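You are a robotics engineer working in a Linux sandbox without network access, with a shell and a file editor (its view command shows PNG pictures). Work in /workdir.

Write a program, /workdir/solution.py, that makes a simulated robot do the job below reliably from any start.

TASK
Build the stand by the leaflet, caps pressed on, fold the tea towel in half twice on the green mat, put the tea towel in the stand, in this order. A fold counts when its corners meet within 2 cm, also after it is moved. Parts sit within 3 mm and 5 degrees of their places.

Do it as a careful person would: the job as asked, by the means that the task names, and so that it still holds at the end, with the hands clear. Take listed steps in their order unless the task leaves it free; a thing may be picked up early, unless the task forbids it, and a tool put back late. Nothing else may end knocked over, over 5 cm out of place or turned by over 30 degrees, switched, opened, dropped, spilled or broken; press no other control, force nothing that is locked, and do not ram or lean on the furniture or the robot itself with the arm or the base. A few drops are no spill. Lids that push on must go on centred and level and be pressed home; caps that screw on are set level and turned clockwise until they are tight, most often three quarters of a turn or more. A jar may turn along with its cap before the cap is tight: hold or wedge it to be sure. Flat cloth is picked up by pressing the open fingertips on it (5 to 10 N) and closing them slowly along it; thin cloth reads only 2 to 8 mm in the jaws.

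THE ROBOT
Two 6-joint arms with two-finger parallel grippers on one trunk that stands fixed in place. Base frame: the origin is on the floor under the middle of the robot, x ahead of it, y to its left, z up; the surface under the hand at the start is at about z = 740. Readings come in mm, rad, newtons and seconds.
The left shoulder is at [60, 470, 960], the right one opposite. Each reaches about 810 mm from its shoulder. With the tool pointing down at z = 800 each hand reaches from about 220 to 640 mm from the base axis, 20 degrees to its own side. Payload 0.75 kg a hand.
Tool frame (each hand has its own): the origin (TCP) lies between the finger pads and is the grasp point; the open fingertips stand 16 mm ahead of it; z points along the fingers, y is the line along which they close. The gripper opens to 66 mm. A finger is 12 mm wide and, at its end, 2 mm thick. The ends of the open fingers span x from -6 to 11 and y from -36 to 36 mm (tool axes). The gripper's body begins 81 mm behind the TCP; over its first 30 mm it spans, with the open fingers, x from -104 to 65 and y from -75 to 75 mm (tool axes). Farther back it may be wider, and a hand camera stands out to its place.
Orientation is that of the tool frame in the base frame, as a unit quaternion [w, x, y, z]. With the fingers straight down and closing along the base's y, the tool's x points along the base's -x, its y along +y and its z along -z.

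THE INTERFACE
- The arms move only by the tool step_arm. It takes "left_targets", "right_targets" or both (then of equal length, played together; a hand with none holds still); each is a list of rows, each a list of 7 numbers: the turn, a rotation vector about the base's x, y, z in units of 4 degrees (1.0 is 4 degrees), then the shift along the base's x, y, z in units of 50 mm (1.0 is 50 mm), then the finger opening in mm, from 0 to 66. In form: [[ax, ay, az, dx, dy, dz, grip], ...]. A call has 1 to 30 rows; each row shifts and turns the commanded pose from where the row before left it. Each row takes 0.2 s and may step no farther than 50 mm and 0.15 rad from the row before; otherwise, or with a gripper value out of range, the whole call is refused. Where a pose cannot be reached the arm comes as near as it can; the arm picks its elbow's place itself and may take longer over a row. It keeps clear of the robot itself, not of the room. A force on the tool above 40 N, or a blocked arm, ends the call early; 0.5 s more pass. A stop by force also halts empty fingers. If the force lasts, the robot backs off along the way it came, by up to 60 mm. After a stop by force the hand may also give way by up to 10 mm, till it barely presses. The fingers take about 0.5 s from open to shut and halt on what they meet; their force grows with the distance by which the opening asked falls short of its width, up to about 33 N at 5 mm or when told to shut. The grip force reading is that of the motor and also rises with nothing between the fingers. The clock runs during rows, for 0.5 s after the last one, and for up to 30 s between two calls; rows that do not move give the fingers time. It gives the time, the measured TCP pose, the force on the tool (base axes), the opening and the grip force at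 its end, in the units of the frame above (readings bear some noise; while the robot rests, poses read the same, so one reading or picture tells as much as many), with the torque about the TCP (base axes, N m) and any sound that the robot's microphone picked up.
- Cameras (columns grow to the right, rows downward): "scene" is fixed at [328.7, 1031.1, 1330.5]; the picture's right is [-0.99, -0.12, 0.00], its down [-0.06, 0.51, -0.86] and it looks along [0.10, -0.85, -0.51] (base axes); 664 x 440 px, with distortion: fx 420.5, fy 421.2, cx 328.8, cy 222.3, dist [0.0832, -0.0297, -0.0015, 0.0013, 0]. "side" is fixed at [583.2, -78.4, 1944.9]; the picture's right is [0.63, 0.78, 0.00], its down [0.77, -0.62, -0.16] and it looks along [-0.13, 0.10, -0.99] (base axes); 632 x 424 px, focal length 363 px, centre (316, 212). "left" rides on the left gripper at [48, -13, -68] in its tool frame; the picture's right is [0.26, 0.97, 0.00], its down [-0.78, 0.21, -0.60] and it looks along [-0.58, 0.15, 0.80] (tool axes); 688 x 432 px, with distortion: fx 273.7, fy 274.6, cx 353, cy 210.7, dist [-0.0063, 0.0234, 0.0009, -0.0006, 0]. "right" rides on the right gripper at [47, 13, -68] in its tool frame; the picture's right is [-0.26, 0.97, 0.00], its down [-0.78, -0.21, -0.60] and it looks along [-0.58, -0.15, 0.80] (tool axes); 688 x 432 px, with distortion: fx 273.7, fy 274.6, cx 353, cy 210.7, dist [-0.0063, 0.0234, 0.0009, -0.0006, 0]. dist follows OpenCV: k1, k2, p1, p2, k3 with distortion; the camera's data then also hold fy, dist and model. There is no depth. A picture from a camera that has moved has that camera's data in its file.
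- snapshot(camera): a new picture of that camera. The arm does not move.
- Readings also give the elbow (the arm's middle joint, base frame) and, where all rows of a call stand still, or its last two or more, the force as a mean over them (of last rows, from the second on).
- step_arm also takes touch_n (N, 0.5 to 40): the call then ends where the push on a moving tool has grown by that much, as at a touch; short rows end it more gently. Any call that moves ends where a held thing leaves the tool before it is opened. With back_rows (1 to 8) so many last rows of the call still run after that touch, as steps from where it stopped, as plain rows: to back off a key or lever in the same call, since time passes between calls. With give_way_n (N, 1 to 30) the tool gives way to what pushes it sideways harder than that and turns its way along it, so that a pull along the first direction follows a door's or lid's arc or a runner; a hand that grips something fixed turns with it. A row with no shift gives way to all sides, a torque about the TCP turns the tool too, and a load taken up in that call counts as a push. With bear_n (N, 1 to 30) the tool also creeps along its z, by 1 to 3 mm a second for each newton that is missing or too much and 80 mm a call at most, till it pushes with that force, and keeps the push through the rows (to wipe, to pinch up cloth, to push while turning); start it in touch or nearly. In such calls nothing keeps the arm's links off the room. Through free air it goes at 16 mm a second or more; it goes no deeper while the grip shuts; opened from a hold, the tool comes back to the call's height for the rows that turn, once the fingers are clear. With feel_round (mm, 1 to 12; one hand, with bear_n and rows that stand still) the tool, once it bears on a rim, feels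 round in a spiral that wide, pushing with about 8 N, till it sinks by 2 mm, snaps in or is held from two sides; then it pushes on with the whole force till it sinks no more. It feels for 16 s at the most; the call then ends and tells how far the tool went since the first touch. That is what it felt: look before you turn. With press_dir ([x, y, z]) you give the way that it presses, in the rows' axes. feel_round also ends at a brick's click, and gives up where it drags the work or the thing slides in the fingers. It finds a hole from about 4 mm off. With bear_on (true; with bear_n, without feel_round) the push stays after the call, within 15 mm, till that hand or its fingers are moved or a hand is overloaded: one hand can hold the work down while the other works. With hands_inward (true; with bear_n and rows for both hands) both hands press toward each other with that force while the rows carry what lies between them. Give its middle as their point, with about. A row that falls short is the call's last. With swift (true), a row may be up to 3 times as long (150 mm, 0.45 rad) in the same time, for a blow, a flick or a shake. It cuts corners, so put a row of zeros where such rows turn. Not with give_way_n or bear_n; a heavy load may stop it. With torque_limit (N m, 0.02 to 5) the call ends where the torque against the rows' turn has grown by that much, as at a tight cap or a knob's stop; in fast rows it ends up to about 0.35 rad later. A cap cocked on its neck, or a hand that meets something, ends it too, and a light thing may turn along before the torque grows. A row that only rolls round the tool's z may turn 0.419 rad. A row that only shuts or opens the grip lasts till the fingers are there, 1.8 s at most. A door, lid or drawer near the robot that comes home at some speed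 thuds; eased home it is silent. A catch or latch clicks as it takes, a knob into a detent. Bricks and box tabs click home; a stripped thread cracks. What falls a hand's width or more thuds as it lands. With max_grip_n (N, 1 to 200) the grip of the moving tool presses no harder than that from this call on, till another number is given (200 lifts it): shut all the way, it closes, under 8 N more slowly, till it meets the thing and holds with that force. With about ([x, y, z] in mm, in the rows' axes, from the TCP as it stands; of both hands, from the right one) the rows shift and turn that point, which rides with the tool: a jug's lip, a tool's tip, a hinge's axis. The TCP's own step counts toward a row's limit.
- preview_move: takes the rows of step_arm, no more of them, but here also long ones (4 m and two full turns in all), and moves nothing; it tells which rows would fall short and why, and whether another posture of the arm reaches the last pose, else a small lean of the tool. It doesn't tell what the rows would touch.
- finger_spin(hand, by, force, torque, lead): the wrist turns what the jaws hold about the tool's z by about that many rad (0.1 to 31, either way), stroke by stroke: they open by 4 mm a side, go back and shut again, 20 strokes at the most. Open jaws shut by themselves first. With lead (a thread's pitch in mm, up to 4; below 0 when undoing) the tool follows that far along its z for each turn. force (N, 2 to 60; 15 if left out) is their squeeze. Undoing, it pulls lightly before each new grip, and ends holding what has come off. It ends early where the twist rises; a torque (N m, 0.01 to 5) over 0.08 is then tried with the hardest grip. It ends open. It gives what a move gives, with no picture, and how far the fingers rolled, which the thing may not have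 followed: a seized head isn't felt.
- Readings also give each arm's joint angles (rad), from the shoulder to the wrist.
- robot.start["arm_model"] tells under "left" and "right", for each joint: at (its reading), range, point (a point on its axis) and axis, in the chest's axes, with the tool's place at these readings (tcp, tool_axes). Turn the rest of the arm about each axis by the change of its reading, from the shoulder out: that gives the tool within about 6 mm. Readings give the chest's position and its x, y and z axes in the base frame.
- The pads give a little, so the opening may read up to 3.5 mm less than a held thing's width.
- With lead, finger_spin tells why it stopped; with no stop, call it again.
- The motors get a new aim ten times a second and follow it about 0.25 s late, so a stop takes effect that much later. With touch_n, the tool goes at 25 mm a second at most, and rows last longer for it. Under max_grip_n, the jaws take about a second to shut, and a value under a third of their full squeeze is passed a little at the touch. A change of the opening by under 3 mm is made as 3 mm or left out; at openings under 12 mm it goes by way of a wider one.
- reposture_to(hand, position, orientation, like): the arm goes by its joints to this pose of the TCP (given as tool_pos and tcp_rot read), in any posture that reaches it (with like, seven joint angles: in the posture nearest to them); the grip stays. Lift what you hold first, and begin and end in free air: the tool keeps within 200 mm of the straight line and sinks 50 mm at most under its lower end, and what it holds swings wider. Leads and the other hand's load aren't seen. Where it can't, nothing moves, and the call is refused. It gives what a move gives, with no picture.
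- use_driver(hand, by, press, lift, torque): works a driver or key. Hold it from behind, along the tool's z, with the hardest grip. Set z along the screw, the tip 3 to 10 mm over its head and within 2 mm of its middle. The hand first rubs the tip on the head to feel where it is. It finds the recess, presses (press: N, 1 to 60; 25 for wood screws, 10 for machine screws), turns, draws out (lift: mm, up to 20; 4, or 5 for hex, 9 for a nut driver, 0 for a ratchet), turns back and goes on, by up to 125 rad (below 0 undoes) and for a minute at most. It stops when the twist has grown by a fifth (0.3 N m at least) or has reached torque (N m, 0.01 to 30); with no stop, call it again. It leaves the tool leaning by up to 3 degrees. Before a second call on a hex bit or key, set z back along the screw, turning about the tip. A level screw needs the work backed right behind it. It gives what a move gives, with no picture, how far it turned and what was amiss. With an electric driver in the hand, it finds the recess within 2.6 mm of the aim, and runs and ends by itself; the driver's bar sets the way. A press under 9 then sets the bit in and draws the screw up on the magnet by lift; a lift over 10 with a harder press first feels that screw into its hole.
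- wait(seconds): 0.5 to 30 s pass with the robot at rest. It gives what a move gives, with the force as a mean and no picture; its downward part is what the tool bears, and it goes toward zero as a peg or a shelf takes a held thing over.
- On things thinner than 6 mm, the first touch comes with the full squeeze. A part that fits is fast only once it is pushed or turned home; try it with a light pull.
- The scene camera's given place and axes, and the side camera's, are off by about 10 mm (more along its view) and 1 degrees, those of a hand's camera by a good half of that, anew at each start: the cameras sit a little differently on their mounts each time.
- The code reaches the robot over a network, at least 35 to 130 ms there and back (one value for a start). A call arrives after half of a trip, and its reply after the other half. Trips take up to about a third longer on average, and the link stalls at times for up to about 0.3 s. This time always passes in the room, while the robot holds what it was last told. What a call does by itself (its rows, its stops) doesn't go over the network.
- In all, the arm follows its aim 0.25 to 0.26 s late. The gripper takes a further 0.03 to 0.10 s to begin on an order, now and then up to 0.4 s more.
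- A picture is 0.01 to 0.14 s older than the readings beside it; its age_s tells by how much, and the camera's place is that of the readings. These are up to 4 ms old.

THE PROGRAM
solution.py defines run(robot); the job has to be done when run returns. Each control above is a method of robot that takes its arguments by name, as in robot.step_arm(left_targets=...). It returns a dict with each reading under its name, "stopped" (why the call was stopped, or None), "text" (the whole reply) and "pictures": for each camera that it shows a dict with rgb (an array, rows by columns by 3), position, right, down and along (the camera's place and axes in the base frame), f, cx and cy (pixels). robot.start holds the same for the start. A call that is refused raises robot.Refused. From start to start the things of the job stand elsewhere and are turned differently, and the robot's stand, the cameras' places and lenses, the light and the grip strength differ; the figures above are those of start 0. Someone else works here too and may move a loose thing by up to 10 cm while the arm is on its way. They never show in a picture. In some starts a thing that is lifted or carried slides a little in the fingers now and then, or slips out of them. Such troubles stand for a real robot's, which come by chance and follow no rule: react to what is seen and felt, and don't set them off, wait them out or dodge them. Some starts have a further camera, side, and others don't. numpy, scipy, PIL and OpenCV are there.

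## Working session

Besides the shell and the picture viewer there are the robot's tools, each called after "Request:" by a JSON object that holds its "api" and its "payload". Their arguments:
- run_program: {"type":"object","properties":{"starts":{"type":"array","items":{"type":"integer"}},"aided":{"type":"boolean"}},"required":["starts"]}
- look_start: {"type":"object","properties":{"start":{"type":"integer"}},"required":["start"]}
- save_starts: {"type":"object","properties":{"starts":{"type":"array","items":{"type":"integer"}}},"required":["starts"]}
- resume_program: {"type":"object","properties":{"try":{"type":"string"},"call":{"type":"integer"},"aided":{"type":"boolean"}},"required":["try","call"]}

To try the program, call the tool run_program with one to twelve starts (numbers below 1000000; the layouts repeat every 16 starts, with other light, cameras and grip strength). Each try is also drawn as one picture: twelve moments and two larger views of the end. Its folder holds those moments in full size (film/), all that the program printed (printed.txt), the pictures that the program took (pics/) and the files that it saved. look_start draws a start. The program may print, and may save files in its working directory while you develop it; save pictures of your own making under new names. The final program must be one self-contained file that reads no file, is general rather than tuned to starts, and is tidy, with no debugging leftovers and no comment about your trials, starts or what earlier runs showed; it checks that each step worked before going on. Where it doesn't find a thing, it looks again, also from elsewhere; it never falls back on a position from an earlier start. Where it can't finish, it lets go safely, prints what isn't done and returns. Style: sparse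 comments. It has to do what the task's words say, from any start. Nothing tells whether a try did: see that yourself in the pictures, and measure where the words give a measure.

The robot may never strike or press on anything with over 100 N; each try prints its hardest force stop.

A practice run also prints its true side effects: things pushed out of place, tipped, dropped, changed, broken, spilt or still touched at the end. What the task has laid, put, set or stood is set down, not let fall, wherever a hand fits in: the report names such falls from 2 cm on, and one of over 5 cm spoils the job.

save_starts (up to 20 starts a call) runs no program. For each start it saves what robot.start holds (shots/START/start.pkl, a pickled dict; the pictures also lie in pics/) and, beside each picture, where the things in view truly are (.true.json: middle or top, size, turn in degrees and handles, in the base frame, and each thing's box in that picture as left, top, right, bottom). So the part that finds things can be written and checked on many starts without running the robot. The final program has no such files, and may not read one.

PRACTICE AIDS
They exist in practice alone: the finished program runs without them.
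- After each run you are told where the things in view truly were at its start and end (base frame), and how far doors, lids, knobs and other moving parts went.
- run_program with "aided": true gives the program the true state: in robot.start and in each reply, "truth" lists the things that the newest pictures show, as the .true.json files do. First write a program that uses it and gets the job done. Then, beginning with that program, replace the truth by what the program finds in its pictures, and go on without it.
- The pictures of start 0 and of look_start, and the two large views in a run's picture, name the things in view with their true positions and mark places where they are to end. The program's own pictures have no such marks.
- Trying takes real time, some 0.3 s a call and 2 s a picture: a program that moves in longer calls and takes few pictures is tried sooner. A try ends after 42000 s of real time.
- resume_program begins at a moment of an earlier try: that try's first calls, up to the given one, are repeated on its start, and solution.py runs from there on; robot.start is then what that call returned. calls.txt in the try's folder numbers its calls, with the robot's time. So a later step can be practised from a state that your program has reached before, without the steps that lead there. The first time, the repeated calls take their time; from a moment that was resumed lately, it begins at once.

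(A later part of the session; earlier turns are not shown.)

```bash
cd /workdir; for d in runs/161_start*; do echo "== ${d: -3}"; grep -a "^DROPPED\|^TROUBLE\|^RECOVERED\|^LOST\|Traceback\|Error" $d/log.txt | grep -av "dropped for a test" | sed -e "s/array//g" -e "s/^TROUBLE [0-9]* /T /" -e "s/ | .* \([a-z_]* [a-z_]*\)$/ |\1/" -e "s/  */ /g" | cut -c1-210 | uniq -c | sed "s/^ *//"; done
```

```text
== 400
1 DROPPED 4 [-91.88 79.32 112.07] [('long ', ([-91., 85., 25.]), -138, 8), ('price', ([ -1., -188., 16.]), 180, 0)]
1 DROPPED 5 [-138.6 246.94 109.05] [('long ', ([-135., 252., -3.]), -117, 0), ('price', ([ 1., -187., 16.]), 180, 0)]
1 DROPPED 8 [-83.32 -1.56 151.53] [('price', ([-73., 1., 59.]), 186, 17)]
3 T the price board was not found | stand_board_up locate_board
1 LOST 0
== 401
1 T a move was stopped: stopped in row 5 (right hand): the held thing left the tool; the commanded pose is now the measured one |move move_together
1 T the left hand missed a long slat |hand_over take
1 T a move was stopped: stopped in row 6 (right hand): the held thing left the tool; the commanded pose is now the measured one |move move_together
1 DROPPED 7 [-130.11 35.77 115.04] [('short', ([-115., 33., 37.]), 83, 4), ('price', ([ 6., -187., 15.]), -179, 0)]
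7 T no short slat was found |fetch_and_mount pass_slat
1 DROPPED 7 [ 22.47 27.02 144.8 ] [('short', ([-115., 33., 37.]), 82, 4), ('price', ([46., 22., 47.]), -133, 12)]
1 RECOVERED 0
1 DROPPED 7 [ 45.71 21.19 142.68] [('short', ([-115., 33., 37.]), 82, 4), ('price', ([51., 20., 47.]), -121, 11)]
1 T the price board was not found | stand_board_up locate_board
1 RECOVERED 1
1 DROPPED 7 [-84.33 53.88 154.54] [('short', ([-115., 33., 37.]), 81, 4), ('price', ([-59., 14., 33.]), -160, 107)]
1 T a move was stopped: stopped in row 5 (right hand): the force on the tool passed its limit at 48 N (the readings are from after the stop); the commanded pose is now the measured one |move move_together
2 T the right hand missed the fallen price board | stand_board_up turn_board
1 LOST 2
== 402
1 T the left hand missed a short slat |hand_over take
1 DROPPED 3 [-162.65 242.63 115.17] [('short', ([-163., 241., -5.]), -87, 0), ('price', ([ 10., -183., 10.]), 180, 0)]
1 T a move was stopped: stopped in row 15 (right hand): the held thing left the tool; the commanded pose is now the measured one |move move_together
1 DROPPED 8 [-67.01 -32.66 146.43] [('long ', ([ 4., 103., 27.]), 181, 180), ('price', ([-52., -27., 52.]), -176, 15)]
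1 RECOVERED 0
1 DROPPED 8 [ 27.44 24.79 144.43] [('long ', ([ 4., 103., 28.]), 181, 180), ('price', ([34., 23., 44.]), -130, 12)]
1 RECOVERED 1
1 DROPPED 8 [ -10.72 -152.86 132.48] [('long ', ([ 4., 103., 27.]), 181, 180), ('price', ([ -5., -149., 10.]), 179, 0)]
1 RECOVERED 2
== 403
1 T a move was stopped: stopped in row 13 (left hand): the held thing left the tool; the commanded pose is now the measured one |move move_together
1 T a long slat is not where it was |take_to_mount measure
1 T the left hand missed a tipped long slat |hand_over take
1 T a move was stopped: stopped in row 5 (right hand): the held thing left the tool; the commanded pose is now the measured one |move move_together
1 DROPPED 3 [-140.75 194.37 112.41] [('long ', ([ 6., -101., 3.]), 180, 180), ('long ', ([-111., 322., -2.]), -86, 92), ('short', ([-153., 193., -8.]), -98, 0), ('price', ([ 3., -192., 12.]), 179, 0)]
1 T no long slat was found |fetch_and_mount pass_slat
1 DROPPED 5 [ -7.64 139.91 112.75] [('long ', ([ 5., -101., 4.]), 180, 180), ('long ', ([ -4., 132., 12.]), -158, 172), ('price', ([ 2., -191., 13.]), 179, 0)]
1 DROPPED 8 [ 38.85 23.01 143.39] [('long ', ([ 6., -101., 4.]), 180, 180), ('long ', ([ 6., 99., 26.]), 180, 180), ('price', ([44., 15., 44.]), -124, 11)]
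3 T the price board was not found | stand_board_up locate_board
1 LOST 0
== 404
1 T a move was stopped: stopped in row 5 (left hand): the held thing left the tool; the commanded pose is now the measured one |move move_together
1 DROPPED 4 [-56.99 35.64 114.15] [('long ', ([-58., 37., 24.]), -149, 3), ('price', ([ 0., -185., 13.]), 180, 0)]
8 T no long slat was found |fetch_and_mount pass_slat
1 DROPPED 5 [-98.66 57.48 155.96] [('long ', ([-57., 37., 24.]), -149, 3), ('price', ([-95., 57., 52.]), -171, 4)]
3 T the price board was not found | stand_board_up locate_board
1 LOST 0
== 405
1 DROPPED 2 [ 68.4 73.19 116.44] [('short', ([69., 66., 14.]), -90, 5), ('price', ([ -1., -195., 11.]), 179, 0)]
1 T the left hand missed a short slat |hand_over take
1 DROPPED 7 [-174.82 200.29 112.1 ] [('short', ([-203., 194., -8.]), 94, 180), ('price', ([ -1., -195., 13.]), 179, 0)]
1 DROPPED 8 [ 33.21 24.34 143.82] [('short', ([-130., -4., 37.]), 89, 180), ('price', ([39., 16., 45.]), -124, 12)]
1 RECOVERED 0
1 DROPPED 8 [-79.68 52.75 154.11] [('short', ([-130., -4., 37.]), 89, 180), ('price', ([-60., 2., 33.]), -162, 101)]
1 RECOVERED 1
1 DROPPED 8 [-102.41 42.36 155.08] [('short', ([-130., -4., 37.]), 89, 180), ('price', ([-87., 35., 59.]), 186, 19)]
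2 T the price board was not found | stand_board_up locate_board
1 RECOVERED 2
== 406
1 DROPPED 4 [ -8.11 -54.93 115.26] [('long ', ([ -4., -52., 28.]), 7, 0), ('price', ([ 3., -187., 15.]), -181, 0)]
8 T no long slat was found |fetch_and_mount pass_slat
1 DROPPED 5 [-102.32 42.81 155.13] [('long ', ([ -4., -53., 28.]), 8, 0), ('price', ([-86., 43., 45.]), -172, 9)]
3 T the price board was not found | stand_board_up locate_board
1 LOST 0
== 407
1 DROPPED 1 [ -3.81 172.46 114.53] [('long ', ([ 2., 168., -3.]), -168, 1), ('price', ([ 5., -189., 14.]), 0, 0)]
1 T a move was stopped: stopped in row 16 (right hand): the held thing left the tool; the commanded pose is now the measured one |move move_together
1 DROPPED 5 [ -9. 330.41 113.65] [('long ', ([ -2., 330., -2.]), -136, 0), ('price', ([ 4., -189., 13.]), 0, 0)]
1 T a move was stopped: stopped in row 4 (left hand): the held thing left the tool; the commanded pose is now the measured one |move move_together
1 DROPPED 8 [-103.81 45.34 155.52] [('price', ([-86., 43., 62.]), 3, 19)]
3 T the price board was not found | stand_board_up locate_board
1 LOST 0
== 408
1 DROPPED 2 [106.09 71.44 113.32] [('short', ([86., 75., 16.]), -92, 5), ('price', ([ -5., -184., 16.]), -179, 0)]
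1 DROPPED 6 [106.49 71.65 116.18] [('short', ([92., 79., 38.]), -99, 88), ('price', ([ -4., -185., 15.]), -179, 0)]
1 T a short slat is not where it was |take_to_mount measure
1 DROPPED 8 [ -10.36 -157.86 137.55] [('short', ([125., 8., 39.]), -89, 180), ('price', ([ -19., -151., 16.]), -178, 0)]
1 RECOVERED 0
1 DROPPED 8 [-97.13 34.24 154.62] [('short', ([125., 8., 39.]), -90, 180), ('price', ([-87., 40., 61.]), -170, 18)]
3 T the price board was not found | stand_board_up locate_board
1 LOST 1
== 409
1 DROPPED 1 [-23.32 181.97 114.84] [('long ', ([-13., 182., -5.]), -160, 1), ('price', ([ 11., -185., 11.]), -179, 0)]
1 DROPPED 5 [ -5.24 117.14 115.1 ] [('long ', ([ -0., 152., -6.]), -178, 179), ('price', ([ 11., -185., 10.]), -180, 0)]
1 DROPPED 8 [ 29.15 24.96 144.2 ] [('long ', ([ 9., 103., 27.]), -179, 180), ('price', ([49., 24., 44.]), -126, 12)]
1 RECOVERED 0
1 DROPPED 8 [-47.68 -85.08 141.4 ] [('long ', ([ 10., 103., 27.]), -179, 180), ('price', ([-32., -34., 31.]), -178, 96)]
1 RECOVERED 1
1 DROPPED 8 [ -21.96 -143.14 134.85] [('long ', ([ 10., 103., 26.]), -179, 180), ('price', ([ -3., -139., 11.]), -1, 0)]
1 RECOVERED 2
== 412
1 T the left hand missed a short slat |hand_over take
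1 DROPPED 4 [-21.63 96.96 113.96] [('long ', ([-16., 112., 20.]), -153, 15), ('price', ([ 14., -185., 15.]), -180, 0)]
1 DROPPED 7 [-119.98 69.24 115.43] [('short', ([-947., -71., -747.]), 82, 90), ('price', ([ 16., -186., 14.]), -180, 0)]
7 T no short slat was found |fetch_and_mount pass_slat
1 DROPPED 7 [ -32.3 -121.03 140.14] [('short', ([-947., -71., -747.]), 82, 90), ('price', ([ -10., -162., -4.]), -180, 97)]
1 RECOVERED 0
1 DROPPED 7 [-62.8 47.54 152.49] [('short', ([-947., -71., -748.]), 82, 90), ('price', ([-32., 13., 21.]), -156, 102)]
1 RECOVERED 1
1 DROPPED 7 [ 59.31 17.46 141.41] [('short', ([-947., -71., -748.]), 82, 90), ('price', ([45., 39., 31.]), -116, 92)]
1 RECOVERED 2
== 414
1 DROPPED 4 [-26.67 82.63 114.75] [('long ', ([-28., 87., 22.]), -148, 9), ('price', ([ -3., -191., 15.]), -181, 0)]
1 T no long slat was found |fetch_and_mount pass_slat
1 DROPPED 6 [ 52.92 143.98 113.69] [('short', ([ 53., 150., 28.]), -98, 17), ('price', ([ -2., -191., 15.]), -180, 0)]
7 T the right hand missed a tipped short slat |hand_over take
1 DROPPED 6 [-106.03 51.68 156.05] [('short', ([153., 169., 22.]), -125, 15), ('price', ([-93., 43., 45.]), -175, 9)]
3 T the price board was not found | stand_board_up locate_board
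1 LOST 0
```

```bash
cd /workdir/dev && cat > t154.py <<'E'
from lib import *
import pickle,glob,sys
# collects the groups of pictures taken after each drop
B=[];SL=[]
for d in sorted(glob.glob(f'/workdir/runs/{sys.argv[1]}_start*')):
    stand=None; nb=0; group=[]; 
    def flush():
        global group
        if group:
            tag=group[0][2]
            if tag=='survey' and len(group)>=13: SL.append((d[-3:],'survey',group[-13:],stand,nb))
            elif tag=='survey' and len(group)==4: B.append((d[-3:],'survey',group,stand,nb))
            elif tag=='locate_board':
                for k in range(0,len(group),3): B.append((d[-3:],'round',group[k:k+3],stand,nb))
            elif tag=='bar' and group[0][3]=='right' and (len(group)>1 or group[0][4]['position'][1]<-150): SL.append((d[-3:],'bar',group,stand,nb))
        group=[]
    for e in raw_records(d):
        if e[0]=='stand': flush(); stand,nb=e[2],e[3]
        if e[0]=='shot':
            if group and (e[2]!=group[0][2] or e[1]-group[-1][1]>6): flush()
            group.append(e)
    flush()
pickle.dump(B,open(f'/tmp/b{sys.argv[1]}.pkl','wb')); pickle.dump(SL,open(f'/tmp/s{sys.argv[1]}.pkl','wb')); print(len(B),len(SL))
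E
python3 t154.py 161; cd ..; for s in 400 403 404 405 407 408; do echo == $s; grep -a "^BOARD\|^TROUBLE.*price" runs/161_start$s/log.txt | sed -e "s/\[{'name.*centre': //" -e "s/'size.*'yaw'//" -e "s/'foot.*//" -e "s/  */ /g" | cut -c1-130 | head -7; done
```

```text
143 140
== 400
BOARD [ 430.95 -358.16 815.94] 14.64 [-0.41 -0.1 0.91] 0.33 [423.0, -337.0, 809.0], : 178.0, 'tilt': 17, 
BOARD [ 430.65 -352.1 823.3 ] 9.52 [-0.45 -0.11 0.89] 0.34 [423.0, -337.0, 809.0], : 178.0, 'tilt': 17, 
BOARD [ 424.52 -345.62 810.31] 16.15 [-0.53 -0.84 0.07] 0.39 [423.0, -337.0, 809.0], : 178.0, 'tilt': 17, 
TROUBLE 860 the price board was not found | stand_board_up locate_board
BOARD [ 431.74 -356.26 813.96] 12.71 [-0.41 -0.03 0.91] 0.35 [423.0, -337.0, 809.0], : 178.0, 'tilt': 17, 
BOARD [ 428.31 -346.46 816.92] 15.37 [-0.52 -0.74 0.42] 0.36 [423.0, -337.0, 809.0], : 178.0, 'tilt': 17, 
BOARD [ 427.36 -344.8 818.4 ] 14.52 [-0.52 -0.75 0.4 ] 0.36 [423.0, -337.0, 809.0], : 178.0, 'tilt': 17, 
== 403
BOARD [ 304.6 -290.91 822.83] 83.25 [0.16 0.39 0.91] 0.18 [444.0, -303.0, 797.0], : -127.0, 'tilt': 11, 
BOARD [ 304.96 -311.41 855.3 ] 85.49 [0.54 0.58 0.62] 0.13 [444.0, -303.0, 797.0], : -127.0, 'tilt': 11, 
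BOARD [ 309.92 -258.22 942.85] 72.48 [ 0.56 -0.43 -0.71] 0.27 [444.0, -303.0, 797.0], : -127.0, 'tilt': 11, 
TROUBLE 1164 the price board was not found | stand_board_up locate_board
BOARD [ 304.82 -289.81 823.52] 83.33 [0.15 0.39 0.91] 0.19 [444.0, -303.0, 797.0], : -127.0, 'tilt': 11, 
BOARD [ 308.35 -312.03 847.3 ] 80.91 [0.5 0.52 0.69] 0.14 [444.0, -303.0, 797.0], : -127.0, 'tilt': 11, 
BOARD [ 315.65 -260.1 938.04] 72.1 [ 0.51 -0.48 -0.71] 0.19 [444.0, -303.0, 797.0], : -127.0, 'tilt': 11, 
== 404
BOARD [ 520.71 -761.71 863.77] -179.44 [ 0.08 -0.08 0.99] 0.25 [337.0, -253.0, 803.0], : -176.0, 'tilt': 4, 
BOARD [ 506.95 -766.62 923.12] -167.69 [ 0.32 -0.59 0.74] 0.16 [337.0, -253.0, 803.0], : -176.0, 'tilt': 4, 
BOARD [ 459.86 -776.14 982.35] -178.28 [0.33 0.77 0.55] 0.15 [337.0, -253.0, 803.0], : -176.0, 'tilt': 4, 
TROUBLE 1446 the price board was not found | stand_board_up locate_board
BOARD [ 522.06 -763.19 863.26] -179.59 [ 0.07 -0.19 0.98] 0.23 [337.0, -253.0, 803.0], : -176.0, 'tilt': 4, 
BOARD [ 513.64 -763.05 924.54] -170.77 [ 0.41 -0.63 0.66] 0.15 [337.0, -253.0, 803.0], : -176.0, 'tilt': 4, 
BOARD [ 492.79 -780.18 962.71] -176.91 [ 0.48 -0.82 -0.31] 0.2 [337.0, -253.0, 803.0], : -176.0, 'tilt': 4, 
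== 405
BOARD [ 537.13 -464.89 798.95] 50.28 [0.17 0.09 0.98] 0.86 [537.0, -471.0, 798.0], : -130.0, 'tilt': 12, 
BOARD [ 436.92 -469.7 786.64] 12.44 [-0.27 0.94 -0.2 ] 0.8 [437.0, -475.0, 786.0], : -168.0, 'tilt': 101, 
BOARD [ 438.59 -470.92 786.31] 12.73 [-0.26 0.95 -0.18] 0.81 [438.0, -476.0, 786.0], : -168.0, 'tilt': 101, 
BOARD [ 402.39 -339.12 942.64] -114.1 [-0.54 0.54 -0.65] 0.07 [414.0, -439.0, 812.0], : 180.0, 'tilt': 19, 
BOARD [ 361.66 -374.51 1006.91] -126.64 [-0.92 -0.39 -0.04] 0.18 [414.0, -439.0, 812.0], : 180.0, 'tilt': 19, 
BOARD [ 298.17 -405.72 1035.28] -143.03 [-0.5 0.85 -0.15] 0.17 [414.0, -439.0, 812.0], : 180.0, 'tilt': 19, 
TROUBLE 911 the price board was not found | stand_board_up locate_board
== 407
BOARD [ 320.52 -492.62 766.6 ] 71.59 [ 0.71 -0.69 0.15] 0.41 [346.0, -451.0, 813.0], : 23.0, 'tilt': 19, 
BOARD [ 306.14 -482.64 774.06] 54.0 [ 0.88 -0.43 0.22] 0.48 [346.0, -451.0, 813.0], : 23.0, 'tilt': 19, 
BOARD [ 315.69 -462.4 811.33] 22.97 [-0.33 0.01 -0.94] 0.7 [346.0, -451.0, 813.0], : 23.0, 'tilt': 19, 
TROUBLE 813 the price board was not found | stand_board_up locate_board
BOARD [ 320.35 -494.53 768.41] 70.79 [ 0.67 -0.74 0.11] 0.38 [346.0, -451.0, 813.0], : 23.0, 'tilt': 19, 
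BOARD [ 306.73 -481.02 784.18] 46.81 [ 0.8 0.44 -0.41] 0.47 [346.0, -451.0, 813.0], : 23.0, 'tilt': 19, 
BOARD [ 301.85 -467.99 827.91] 23.69 [-0.34 0.02 0.94] 0.43 [346.0, -451.0, 813.0], : 23.0, 'tilt': 19, 
== 408
BOARD [ 474.51 -543.69 759.75] 21.09 [ 0.03 -0.06 1. ] 0.83 [468.0, -539.0, 766.0], : -158.0, 'tilt': 0, 
BOARD [ 318.34 -433.31 776.78] 67.83 [ 0.55 -0.83 0.06] 0.4 [339.0, -383.0, 811.0], : -150.0, 'tilt': 18, 
BOARD [ 295.13 -440.58 789.56] 52.37 [ 0.35 -0.83 0.44] 0.32 [339.0, -383.0, 811.0], : -150.0, 'tilt': 18, 
BOARD [ 249.79 -458.51 883.23] 75.44 [ 0.11 -0.81 0.58] 0.28 [339.0, -383.0, 811.0], : -150.0, 'tilt': 18, 
TROUBLE 840 the price board was not found | stand_board_up locate_board
BOARD [ 320.59 -409.47 806.95] 41.68 [0.17 0.12 0.98] 0.4 [339.0, -383.0, 811.0], : -150.0, 'tilt': 18, 
BOARD [ 255.47 -414.08 886.97] 59.2 [ 0.4 -0.65 0.65] 0.34 [339.0, -383.0, 811.0], : -150.0, 'tilt': 18, 
```

```bash
cd /workdir/dev && cat > t155.py <<'E'
from lib import *
import pickle
B=pickle.load(open('/tmp/b161.pkl','rb'))
ims=[];L=[]
for st,kind,ks in (('400','round',(0,1,2)),('403','survey',(1,2,3)),('407','survey',(1,2)),('404','survey',(1,))):
    g=[b for b in B if b[0]==st and b[1]==kind][0][2]
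    for k in ks:
        s=shot_of(g[k]); im=s.rgb.copy()
        c=cv2.findContours(black_in(s),1,1)[0]; cv2.drawContours(im,c,-1,(255,0,255),1); ims.append(im); L.append(st+kind)
grid(ims,cols=3,scale=0.7,labels=L)
E
python3 t155.py
```

```text
(no output)
```

View /workdir/view/a.png

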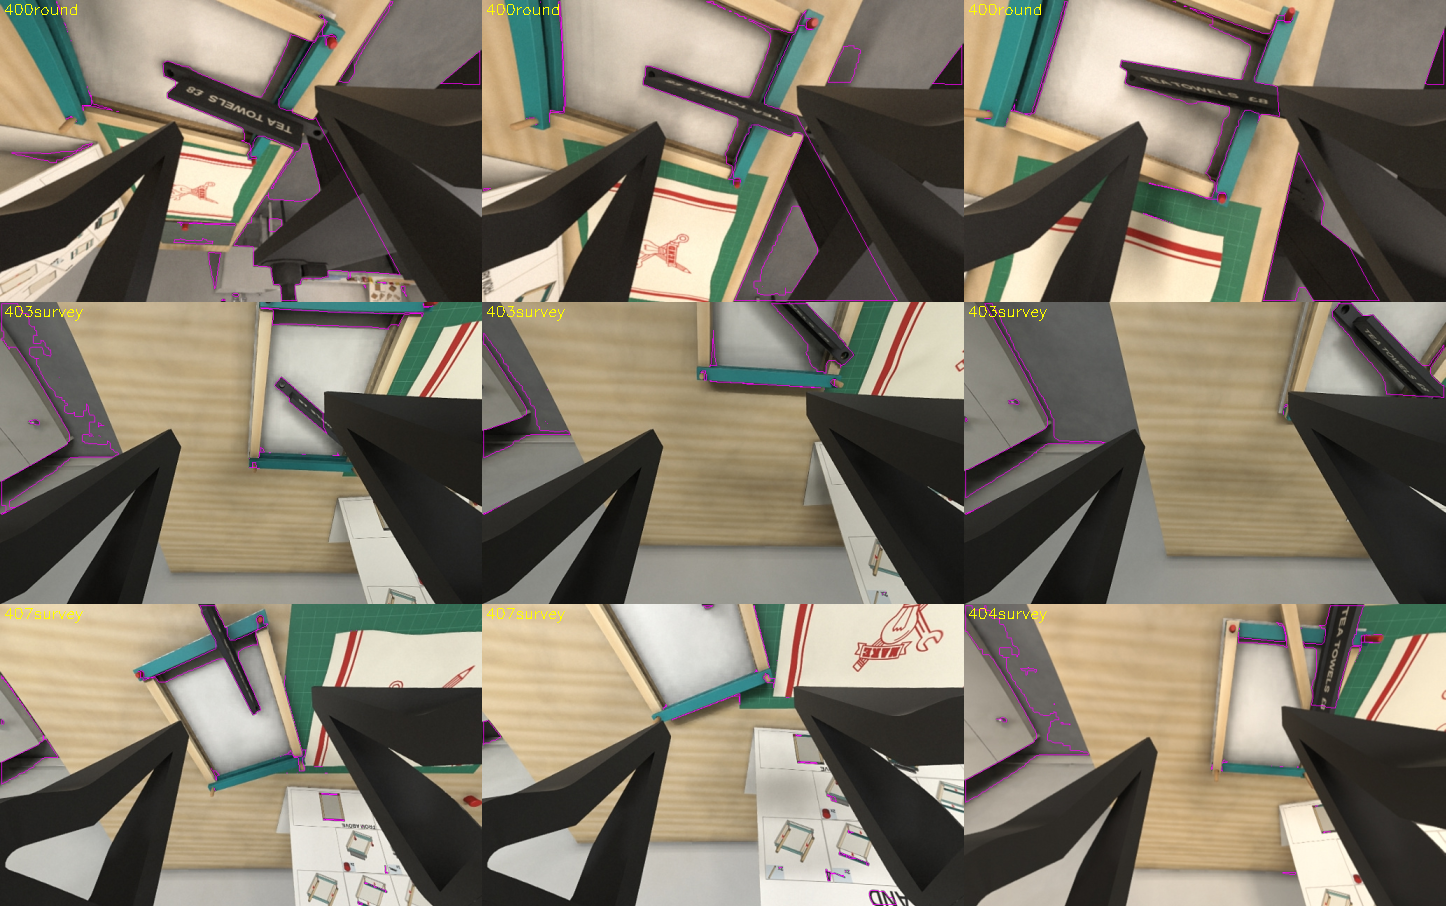

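```bash
cd /workdir && python3 - <<'E'
exec(open('dev/ed.py').read())
between('src/e_find.py','def black_strip(shots, low, high):','def squared(held):','''def board_pose(shots, low, high):
    """The pose in a region in which the price board, however it lies, would be black in all pictures, and how well it fits."""
    rng, merits = np.random.default_rng(0), []
    for shot in shots:
        black = black_in(shot)
        # The room beyond the table is dark too.
        table = shot.cover([list(itertools.product(*np.linspace(*BOTH_SIDES, 9).T, [TABLE]))], frame())
        merits.append(np.float32(black * (1 + table)) - shot.clear + 0.6 * (1 - shot.clear))

    def scores(trials, points, maps):
        axes = Rotation.from_euler('xyz', trials[:, 3:], degrees=True).as_matrix()
        places = trials[:, None, :3] + points @ axes.transpose(0, 2, 1)
        values = np.array([lookup(merit - 0.6, shot.project(places)) + 0.6 for shot, merit in zip(shots, maps)])
        return np.where(places[..., 2] > TABLE - 8, values.min(0) + values.max(0), -2).mean(1) / 2

    points = np.concatenate([np.reshape(corners, (15, 4, 3))[::2].reshape(-1, 3) for corners in Shape(BOARD.shape.blocks + [[1], [-1]]).corners]) - SIGN_TOP / 2 * UP
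    trials = rng.uniform([*low, TABLE, -10, -22, -180], [*high, BASE + 70, 110, 22, 180], (30000, 6))
    for scale in np.geomspace(10, 0.3, 24):
        maps = [cv2.GaussianBlur(merit, (0, 0), 1 + 0.7 * scale) for merit in merits]
        merit = scores(trials, points, maps)
        best = trials[np.argsort(-merit)[:300]]
        trials = np.r_[best, np.tile(best, (8, 1)) + rng.normal(0, scale, (2400, 6)) * [1, 1, 1, 2.5, 0.6, 0.8]]
    return frame(best[0, :3], Rotation.from_euler('xyz', best[0, 3:], degrees=True).as_matrix()) @ frame(-SIGN_TOP / 2 * UP), merit.max()


''')
E
cd dev; cat > t156.py <<'E'
from lib import *
import pickle,time,sys
from multiprocessing import Pool
cv2.setNumThreads(1)
B=pickle.load(open(f'/tmp/b{sys.argv[2] if len(sys.argv)>2 else 161}.pkl','rb'))
kind=sys.argv[1]
jobs=[];seen=set()
for b in B:
    T=[t for e in b[2] for t in e[8] or [] if 'price' in t['name']]
    if b[1]!=kind or not T: continue
    t=T[0]; key=(b[0],tuple(np.round(np.array(t['centre'])/6)))
    if kind=='round':
        s=shot_of(b[2][1]); u=s.project(np.array(t['centre']))
        if abs(u[0]-350)>90 or not 30<u[1]<150 or abs(wrap(heading_of(s.tool)-rad(t['yaw'])+np.pi/2-0.25,np.pi))>0.5: continue
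    if key in seen: continue
    seen.add(key); jobs.append((b,t))
def one(j):
    b,t=j; S=[shot_of(e) for e in b[2]]; c=np.array(t['centre']); t0=time.time()
    p,m=board_pose(S,*(((230,-720),(700,100)) if kind=='survey' else (c[:2]-50,c[:2]+30)))
    e=apply(p,26.5*UP)-c
    return '%s %4d tilt %3d/%3d dyaw %4.0f err %s merit %.2f %.0fs'%(b[0],b[2][0][1],t['tilt'],deg(np.arccos(p[2,2])),deg(wrap(bearing(p[:,0])-rad(t['yaw']),np.pi)),e.round(),m,time.time()-t0)
with Pool(4) as P: print('\n'.join(P.map(one,jobs)))
E
nproc; OMP_NUM_THREADS=1 python3 t156.py round; OMP_NUM_THREADS=1 python3 t156.py survey
```

```text
2
400  843 tilt  17/ 15 dyaw   -0 err [-15.  -1.   1.] merit 0.89 3s
401  988 tilt  12/ 11 dyaw   -0 err [-5. -3. -5.] merit 0.94 2s
401 1082 tilt  11/ 10 dyaw   -0 err [-5. -4. -6.] merit 0.94 3s
402  911 tilt  15/ 21 dyaw   89 err [-58.  -2. -19.] merit 0.86 3s
402  965 tilt  12/  9 dyaw   -0 err [-4. -3. -4.] merit 0.94 3s
402 1020 tilt   0/  0 dyaw   -1 err [-6. -3.  2.] merit 0.76 3s
405  750 tilt  12/ 10 dyaw    0 err [ 1.  5. -3.] merit 0.92 3s
405  804 tilt 101/  5 dyaw    7 err [  2.   5. -10.] merit 0.87 3s
405  963 tilt  19/ 18 dyaw    0 err [-1.  4.  0.] merit 0.86 3s
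407  844 tilt  19/ 20 dyaw    0 err [-5. -0. -2.] merit 0.83 3s
408  781 tilt   0/  0 dyaw   -1 err [ 7. -6. -3.] merit 0.80 3s
408  864 tilt  18/ 18 dyaw   -1 err [ 9. -4. -4.] merit 0.90 3s
409  739 tilt  12/  4 dyaw   -6 err [  0.  -3. -23.] merit 0.96 3s
409  800 tilt  96/ 12 dyaw  -11 err [-33.   3. -25.] merit 0.93 4s
409  874 tilt   0/  2 dyaw   -1 err [-13.  -6.   3.] merit 0.81 3s
412  956 tilt  97/ 11 dyaw   -1 err [-15.   2.  15.] merit 0.84 3s
412 1027 tilt 102/ 12 dyaw   -1 err [-11.   4.   5.] merit 0.89 2s
412 1094 tilt  92/ 87 dyaw   -0 err [-8. -9. -6.] merit 0.95 2s
412 1115 tilt  93/ 98 dyaw   -1 err [ -3. -12. -16.] merit 0.99 2s
412 1136 tilt  93/ 96 dyaw   -3 err [ -2. -12. -18.] merit 0.97 1s
414 1020 tilt   9/ 10 dyaw    0 err [ 1.  2. -5.] merit 0.89 2s
400  835 tilt  17/  3 dyaw  -88 err [-149.  -20.  -51.] merit 0.77 4s
401  979 tilt  12/ 26 dyaw   -0 err [-88. 533.  87.] merit 0.77 5s
401 1039 tilt  11/ 81 dyaw    3 err [-77. 559.  34.] merit 0.80 4s
401 1133 tilt 107/ 33 dyaw   24 err [ 28. 585.  61.] merit 0.78 5s
401 1154 tilt 106/  6 dyaw   -9 err [-35.  -3. -15.] merit 0.77 4s
401 1180 tilt 105/ 65 dyaw   35 err [  7. 560.  67.] merit 0.78 5s
401 1208 tilt 104/ 27 dyaw   14 err [ 10. 599.  68.] merit 0.77 4s
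402  902 tilt  15/  5 dyaw   88 err [-168.  160.  -46.] merit 0.76 5s
402  956 tilt  12/  6 dyaw   42 err [-255.  116.  -30.] merit 0.77 4s
402 1011 tilt   0/  4 dyaw  -87 err [-208.  250.   -7.] merit 0.78 4s
403 1139 tilt  11/ 34 dyaw   64 err [-195. -341.   16.] merit 0.62 4s
404 1421 tilt   4/166 dyaw    0 err [-50.  -7. -11.] merit 0.72 3s
405  741 tilt  12/ 12 dyaw   40 err [-267.  137.  -19.] merit 0.80 4s
405  795 tilt 101/  7 dyaw   77 err [-169.  126.  -16.] merit 0.80 4s
405  886 tilt  19/ 10 dyaw   90 err [-144.   93.  -33.] merit 0.80 4s
406 1128 tilt   9/ 11 dyaw    0 err [-41. -17.   1.] merit 0.72 4s
407  788 tilt  19/ 41 dyaw    1 err [-66. 561.  28.] merit 0.62 4s
408  772 tilt   0/ 32 dyaw  -86 err [-219.  -95.   55.] merit 0.62 4s
408  815 tilt  18/ 85 dyaw  -88 err [-135.   39.   30.] merit 0.61 4s
409  730 tilt  12/ 10 dyaw   22 err [-265.    0.  -31.] merit 0.74 4s
409  791 tilt  96/ 10 dyaw   74 err [-200.   67.  -22.] merit 0.75 4s
409  865 tilt   0/  9 dyaw   77 err [-251.  161.   -5.] merit 0.74 4s
412  947 tilt  97/  9 dyaw   78 err [-221.  300.   13.] merit 0.75 4s
412 1018 tilt 102/  9 dyaw   54 err [-167.  124.   -9.] merit 0.75 4s
412 1085 tilt  92/ 50 dyaw   -4 err [ -1.  -3. -25.] merit 0.81 2s
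412 1106 tilt  93/  9 dyaw    8 err [-264.  124.  -18.] merit 0.75 2s
412 1128 tilt  93/  4 dyaw    8 err [-238.  101.  -18.] merit 0.75 2s
414  999 tilt   9/ 79 dyaw  -71 err [-121.   61.   43.] merit 0.61 2s
```

```bash
cd /workdir && python3 - <<'E'
exec(open('dev/ed.py').read())
between('src/e_find.py','def board_pose(shots, low, high):','def squared(held):','''def blackness(shot, stand):
    """1 for black and -1 for anything else; black counts less in the shade of the stand's walls and beyond the table."""
    table = shot.cover([list(itertools.product(*np.linspace((225, -740), (700, 180), 9).T, [TABLE]))], frame())
    floors = [shot.cover([list(itertools.product((-x, x), (-y, y), [0]))], stand) for x, y in ((140, 110), (95, 80))]
    return np.float32(black_in(shot) * (1.3 + 0.7 * table * (floors[0] == floors[1])) - shot.clear)


def black_strip(shots, stand):
    """The middle and direction of the black patch that is most like the price board."""
    chart = Chart((180, -780), (760, 220), 4.0)
    strips = [best_rectangle(chart, lookup(blackness(shot, stand), chart.pixels(shot, BASE + 25)), 100, half, 20, 5.0)
              for shot in shots for half in (12, 28)]
    return raised(max(strips, key=lambda strip: strip[1])[0], BASE + 25)


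def board_pose(shots, stand, strip):
    """The pose near strip in which the price board, however it lies, would be black in all pictures, and its merit."""
    rng, merits, options = np.random.default_rng(0), [blackness(shot, stand) for shot in shots], []
    points = np.concatenate(Shape(BOARD.shape.blocks + [[1], [-1]]).corners)[::3] - SIGN_TOP / 2 * UP
    scales = np.geomspace(10, 0.3, 20)
    blurred = [[cv2.GaussianBlur(merit, (0, 0), 1 + 0.3 * scale) for merit in merits] for scale in scales]
    for roll in (0, 95, -95):
        best = np.tile([0, 0, 0, roll, 0, 0], (60, 1))
        for scale, maps in zip(scales, blurred):
            trials = np.r_[best, np.tile(best, (25, 1)) + rng.normal(0, scale, (1500, 6)) * [2, 1, 1, 1, 0.7, 0.7]]
            axes = Rotation.from_euler('xyz', trials[:, 3:], degrees=True).as_matrix()
            places = apply(strip, trials[:, None, :3] + points @ axes.transpose(0, 2, 1))
            scores = np.mean([lookup(merit, shot.project(places)) for shot, merit in zip(shots, maps)], (0, 2))
            best = trials[np.argsort(-scores)[:60]]
        pose = strip @ frame(best[0, :3], axes[scores.argmax()]) @ frame(-SIGN_TOP / 2 * UP)
        covered = sum((merit * shot.cover(BOARD.shape.corners, pose)).sum() for shot, merit in zip(shots, merits))
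        options.append((covered, pose, scores.max()))
    say('   board', np.array([option[0] for option in options]), np.array([option[2] for option in options]))  #dev
    return max(options, key=lambda option: option[0])[1:]


''')
E
cd dev; python3 - <<'E'
s=open('t156.py').read()
s=s.replace("    p,m=board_pose(S,*(((230,-720),(700,100)) if kind=='survey' else (c[:2]-50,c[:2]+30)))\n","""    sol.say=lambda *a: None
    if kind=='survey': p,m=raised(black_strip(S,b[3]),-26.5),0
    else: p,m=board_pose(S,b[3],frame(at_height(c+[12,-12,0],BASE+25),rz(rad(t['yaw']+8))))
""").replace('Pool(4)','Pool(2)')
open('t156.py','w').write(s)
E
OMP_NUM_THREADS=1 python3 t156.py round; OMP_NUM_THREADS=1 python3 t156.py survey
```

```text
400  843 tilt  17/ 17 dyaw   -0 err [-2. -1. -2.] merit 0.74 1s
401  988 tilt  12/ 11 dyaw   -0 err [-6. -3. -5.] merit 0.86 1s
401 1082 tilt  11/ 10 dyaw   -0 err [-6. -5. -7.] merit 0.86 1s
402  911 tilt  15/ 15 dyaw   -0 err [-5. -2.  0.] merit 0.76 1s
402  965 tilt  12/  8 dyaw   -0 err [-4. -3. -6.] merit 0.86 1s
402 1020 tilt   0/  0 dyaw   -0 err [-7. -3.  2.] merit 0.82 1s
405  750 tilt  12/ 10 dyaw    1 err [ 0.  5. -2.] merit 0.84 1s
405  804 tilt 101/ 44 dyaw    3 err [ 26.  14. -16.] merit 0.87 1s
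405  963 tilt  19/ 19 dyaw    1 err [-0.  5. -1.] merit 0.74 1s
407  844 tilt  19/ 32 dyaw    0 err [ -6.  -0. -17.] merit 0.56 1s
408  781 tilt   0/  0 dyaw   -1 err [ 8. -5. -3.] merit 0.86 1s
408  864 tilt  18/ 18 dyaw   -1 err [ 8. -4. -3.] merit 0.79 1s
409  739 tilt  12/159 dyaw   -1 err [ -5.  -8. -43.] merit 0.87 1s
409  800 tilt  96/ 46 dyaw   -7 err [ 20.  -1. -21.] merit 0.88 1s
409  874 tilt   0/  1 dyaw   -1 err [-13.  -6.   2.] merit 0.86 1s
412  956 tilt  97/140 dyaw    0 err [-14.  -6. -20.] merit 0.92 1s
412 1027 tilt 102/ 39 dyaw    2 err [ 11.   9. -23.] merit 0.89 1s
412 1094 tilt  92/ 55 dyaw   13 err [-15. -43. -39.] merit 0.95 1s
412 1115 tilt  93/ 54 dyaw   20 err [ -8. -48. -51.] merit 0.99 1s
412 1136 tilt  93/ 51 dyaw    1 err [ -1. -29. -36.] merit 0.95 1s
414 1020 tilt   9/ 11 dyaw    1 err [ 2.  3. -4.] merit 0.74 1s
400  835 tilt  17/  0 dyaw   -3 err [ -7.   5. -32.] merit 0.00 1s
401  979 tilt  12/  0 dyaw    1 err [-10.  -5. -20.] merit 0.00 1s
401 1039 tilt  11/  0 dyaw   -1 err [-11. -15. -20.] merit 0.00 1s
401 1133 tilt 107/  0 dyaw  -22 err [ 78. 114.  -6.] merit 0.00 1s
401 1154 tilt 106/  0 dyaw  -24 err [ 68. 117.  -4.] merit 0.00 1s
401 1180 tilt 105/  0 dyaw  -26 err [ 49. 118.  -2.] merit 0.00 1s
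401 1208 tilt 104/  0 dyaw  -28 err [ 69. 128.  -1.] merit 0.00 1s
402  902 tilt  15/  0 dyaw   -1 err [-15.  -4. -29.] merit 0.00 1s
402  956 tilt  12/  0 dyaw   -2 err [  1.  -1. -20.] merit 0.00 1s
402 1011 tilt   0/  0 dyaw   -1 err [-7.  1. 11.] merit 0.00 1s
403 1139 tilt  11/  0 dyaw   -3 err [-12. -21. -20.] merit 0.00 1s
404 1421 tilt   4/  0 dyaw   -4 err [ 199. -467.  -26.] merit 0.00 1s
405  741 tilt  12/  0 dyaw   -5 err [ 27.  19. -21.] merit 0.00 1s
405  795 tilt 101/  0 dyaw    3 err [-5.  3. -9.] merit 0.00 1s
405  886 tilt  19/  0 dyaw    0 err [-10.   7. -35.] merit 0.00 1s
406 1128 tilt   9/  0 dyaw  -11 err [103. 102. -19.] merit 0.00 1s
407  788 tilt  19/  0 dyaw    2 err [ 10.   3. -36.] merit 0.00 1s
408  772 tilt   0/  0 dyaw   -2 err [ 4. -5. 11.] merit 0.00 1s
408  815 tilt  18/  0 dyaw  -10 err [ 89. 119. -34.] merit 0.00 1s
409  730 tilt  12/  0 dyaw   -2 err [-11. -10. -20.] merit 0.00 1s
409  791 tilt  96/  0 dyaw    0 err [15.  1. -8.] merit 0.00 1s
409  865 tilt   0/  0 dyaw   -2 err [-21. -11.  11.] merit 0.00 1s
412  947 tilt  97/  0 dyaw   -1 err [-55. 282.  30.] merit 0.00 1s
412 1018 tilt 102/  0 dyaw    0 err [-9. -2.  6.] merit 0.00 1s
412 1085 tilt  92/  0 dyaw   -5 err [ 1. 14. -3.] merit 0.00 1s
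412 1106 tilt  93/  0 dyaw   -1 err [-11. -26.  -2.] merit 0.00 1s
412 1128 tilt  93/  0 dyaw   -6 err [ 0. 11. -2.] merit 0.00 1s
414  999 tilt   9/  0 dyaw   -6 err [ 90.  97. -19.] merit 0.00 1s
```

```bash
cd /workdir && wc -l src/*.py && ls dev/src_160 && for f in src/*.py; do diff -q $f dev/src_160/$(basename $f); done
```

```text
   121 src/a_geom.py
   313 src/b_arm.py
   223 src/c_shot.py
   129 src/d_fit.py
   476 src/e_find.py
   139 src/f_hand.py
   619 src/g_build.py
   512 src/h_towel.py
    43 src/i_run.py
  2575 total
a_geom.py
b_arm.py
c_shot.py
d_fit.py
e_find.py
f_hand.py
g_build.py
h_towel.py
i_run.py
Files src/a_geom.py and dev/src_160/a_geom.py differ
Files src/e_find.py and dev/src_160/e_find.py differ
Files src/g_build.py and dev/src_160/g_build.py differ
Files src/h_towel.py and dev/src_160/h_towel.py differ
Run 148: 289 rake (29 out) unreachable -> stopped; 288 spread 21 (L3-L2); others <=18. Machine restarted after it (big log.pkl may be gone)
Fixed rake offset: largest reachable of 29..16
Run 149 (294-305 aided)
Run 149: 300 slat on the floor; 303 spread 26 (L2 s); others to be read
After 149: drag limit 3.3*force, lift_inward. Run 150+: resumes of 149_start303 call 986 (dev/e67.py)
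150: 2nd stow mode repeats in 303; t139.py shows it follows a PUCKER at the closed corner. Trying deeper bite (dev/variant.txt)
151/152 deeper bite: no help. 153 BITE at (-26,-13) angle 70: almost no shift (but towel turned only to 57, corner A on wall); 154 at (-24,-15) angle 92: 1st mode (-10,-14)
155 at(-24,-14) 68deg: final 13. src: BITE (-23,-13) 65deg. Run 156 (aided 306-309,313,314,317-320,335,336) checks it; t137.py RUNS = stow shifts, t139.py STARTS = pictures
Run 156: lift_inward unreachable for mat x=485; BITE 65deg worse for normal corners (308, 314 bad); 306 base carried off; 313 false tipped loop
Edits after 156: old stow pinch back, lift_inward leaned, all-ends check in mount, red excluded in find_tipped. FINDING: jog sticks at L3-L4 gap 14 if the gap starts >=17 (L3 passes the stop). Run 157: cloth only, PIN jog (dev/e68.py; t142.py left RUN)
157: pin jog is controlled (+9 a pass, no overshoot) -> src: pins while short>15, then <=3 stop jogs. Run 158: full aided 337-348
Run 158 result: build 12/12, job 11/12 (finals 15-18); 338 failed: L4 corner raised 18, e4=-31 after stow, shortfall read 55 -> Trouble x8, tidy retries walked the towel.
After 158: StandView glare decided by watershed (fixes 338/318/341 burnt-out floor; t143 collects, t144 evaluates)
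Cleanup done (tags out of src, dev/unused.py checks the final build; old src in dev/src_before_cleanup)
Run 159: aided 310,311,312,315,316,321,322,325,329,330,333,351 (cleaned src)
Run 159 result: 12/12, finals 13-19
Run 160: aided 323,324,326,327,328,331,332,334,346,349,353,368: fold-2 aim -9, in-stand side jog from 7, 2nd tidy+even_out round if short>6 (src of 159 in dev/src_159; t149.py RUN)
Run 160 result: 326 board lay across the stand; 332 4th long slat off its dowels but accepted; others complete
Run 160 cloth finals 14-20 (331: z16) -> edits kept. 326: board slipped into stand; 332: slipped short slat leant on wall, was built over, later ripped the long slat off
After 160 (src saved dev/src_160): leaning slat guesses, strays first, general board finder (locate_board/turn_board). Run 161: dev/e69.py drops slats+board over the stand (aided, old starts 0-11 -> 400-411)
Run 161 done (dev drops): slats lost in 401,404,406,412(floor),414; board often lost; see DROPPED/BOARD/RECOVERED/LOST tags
```

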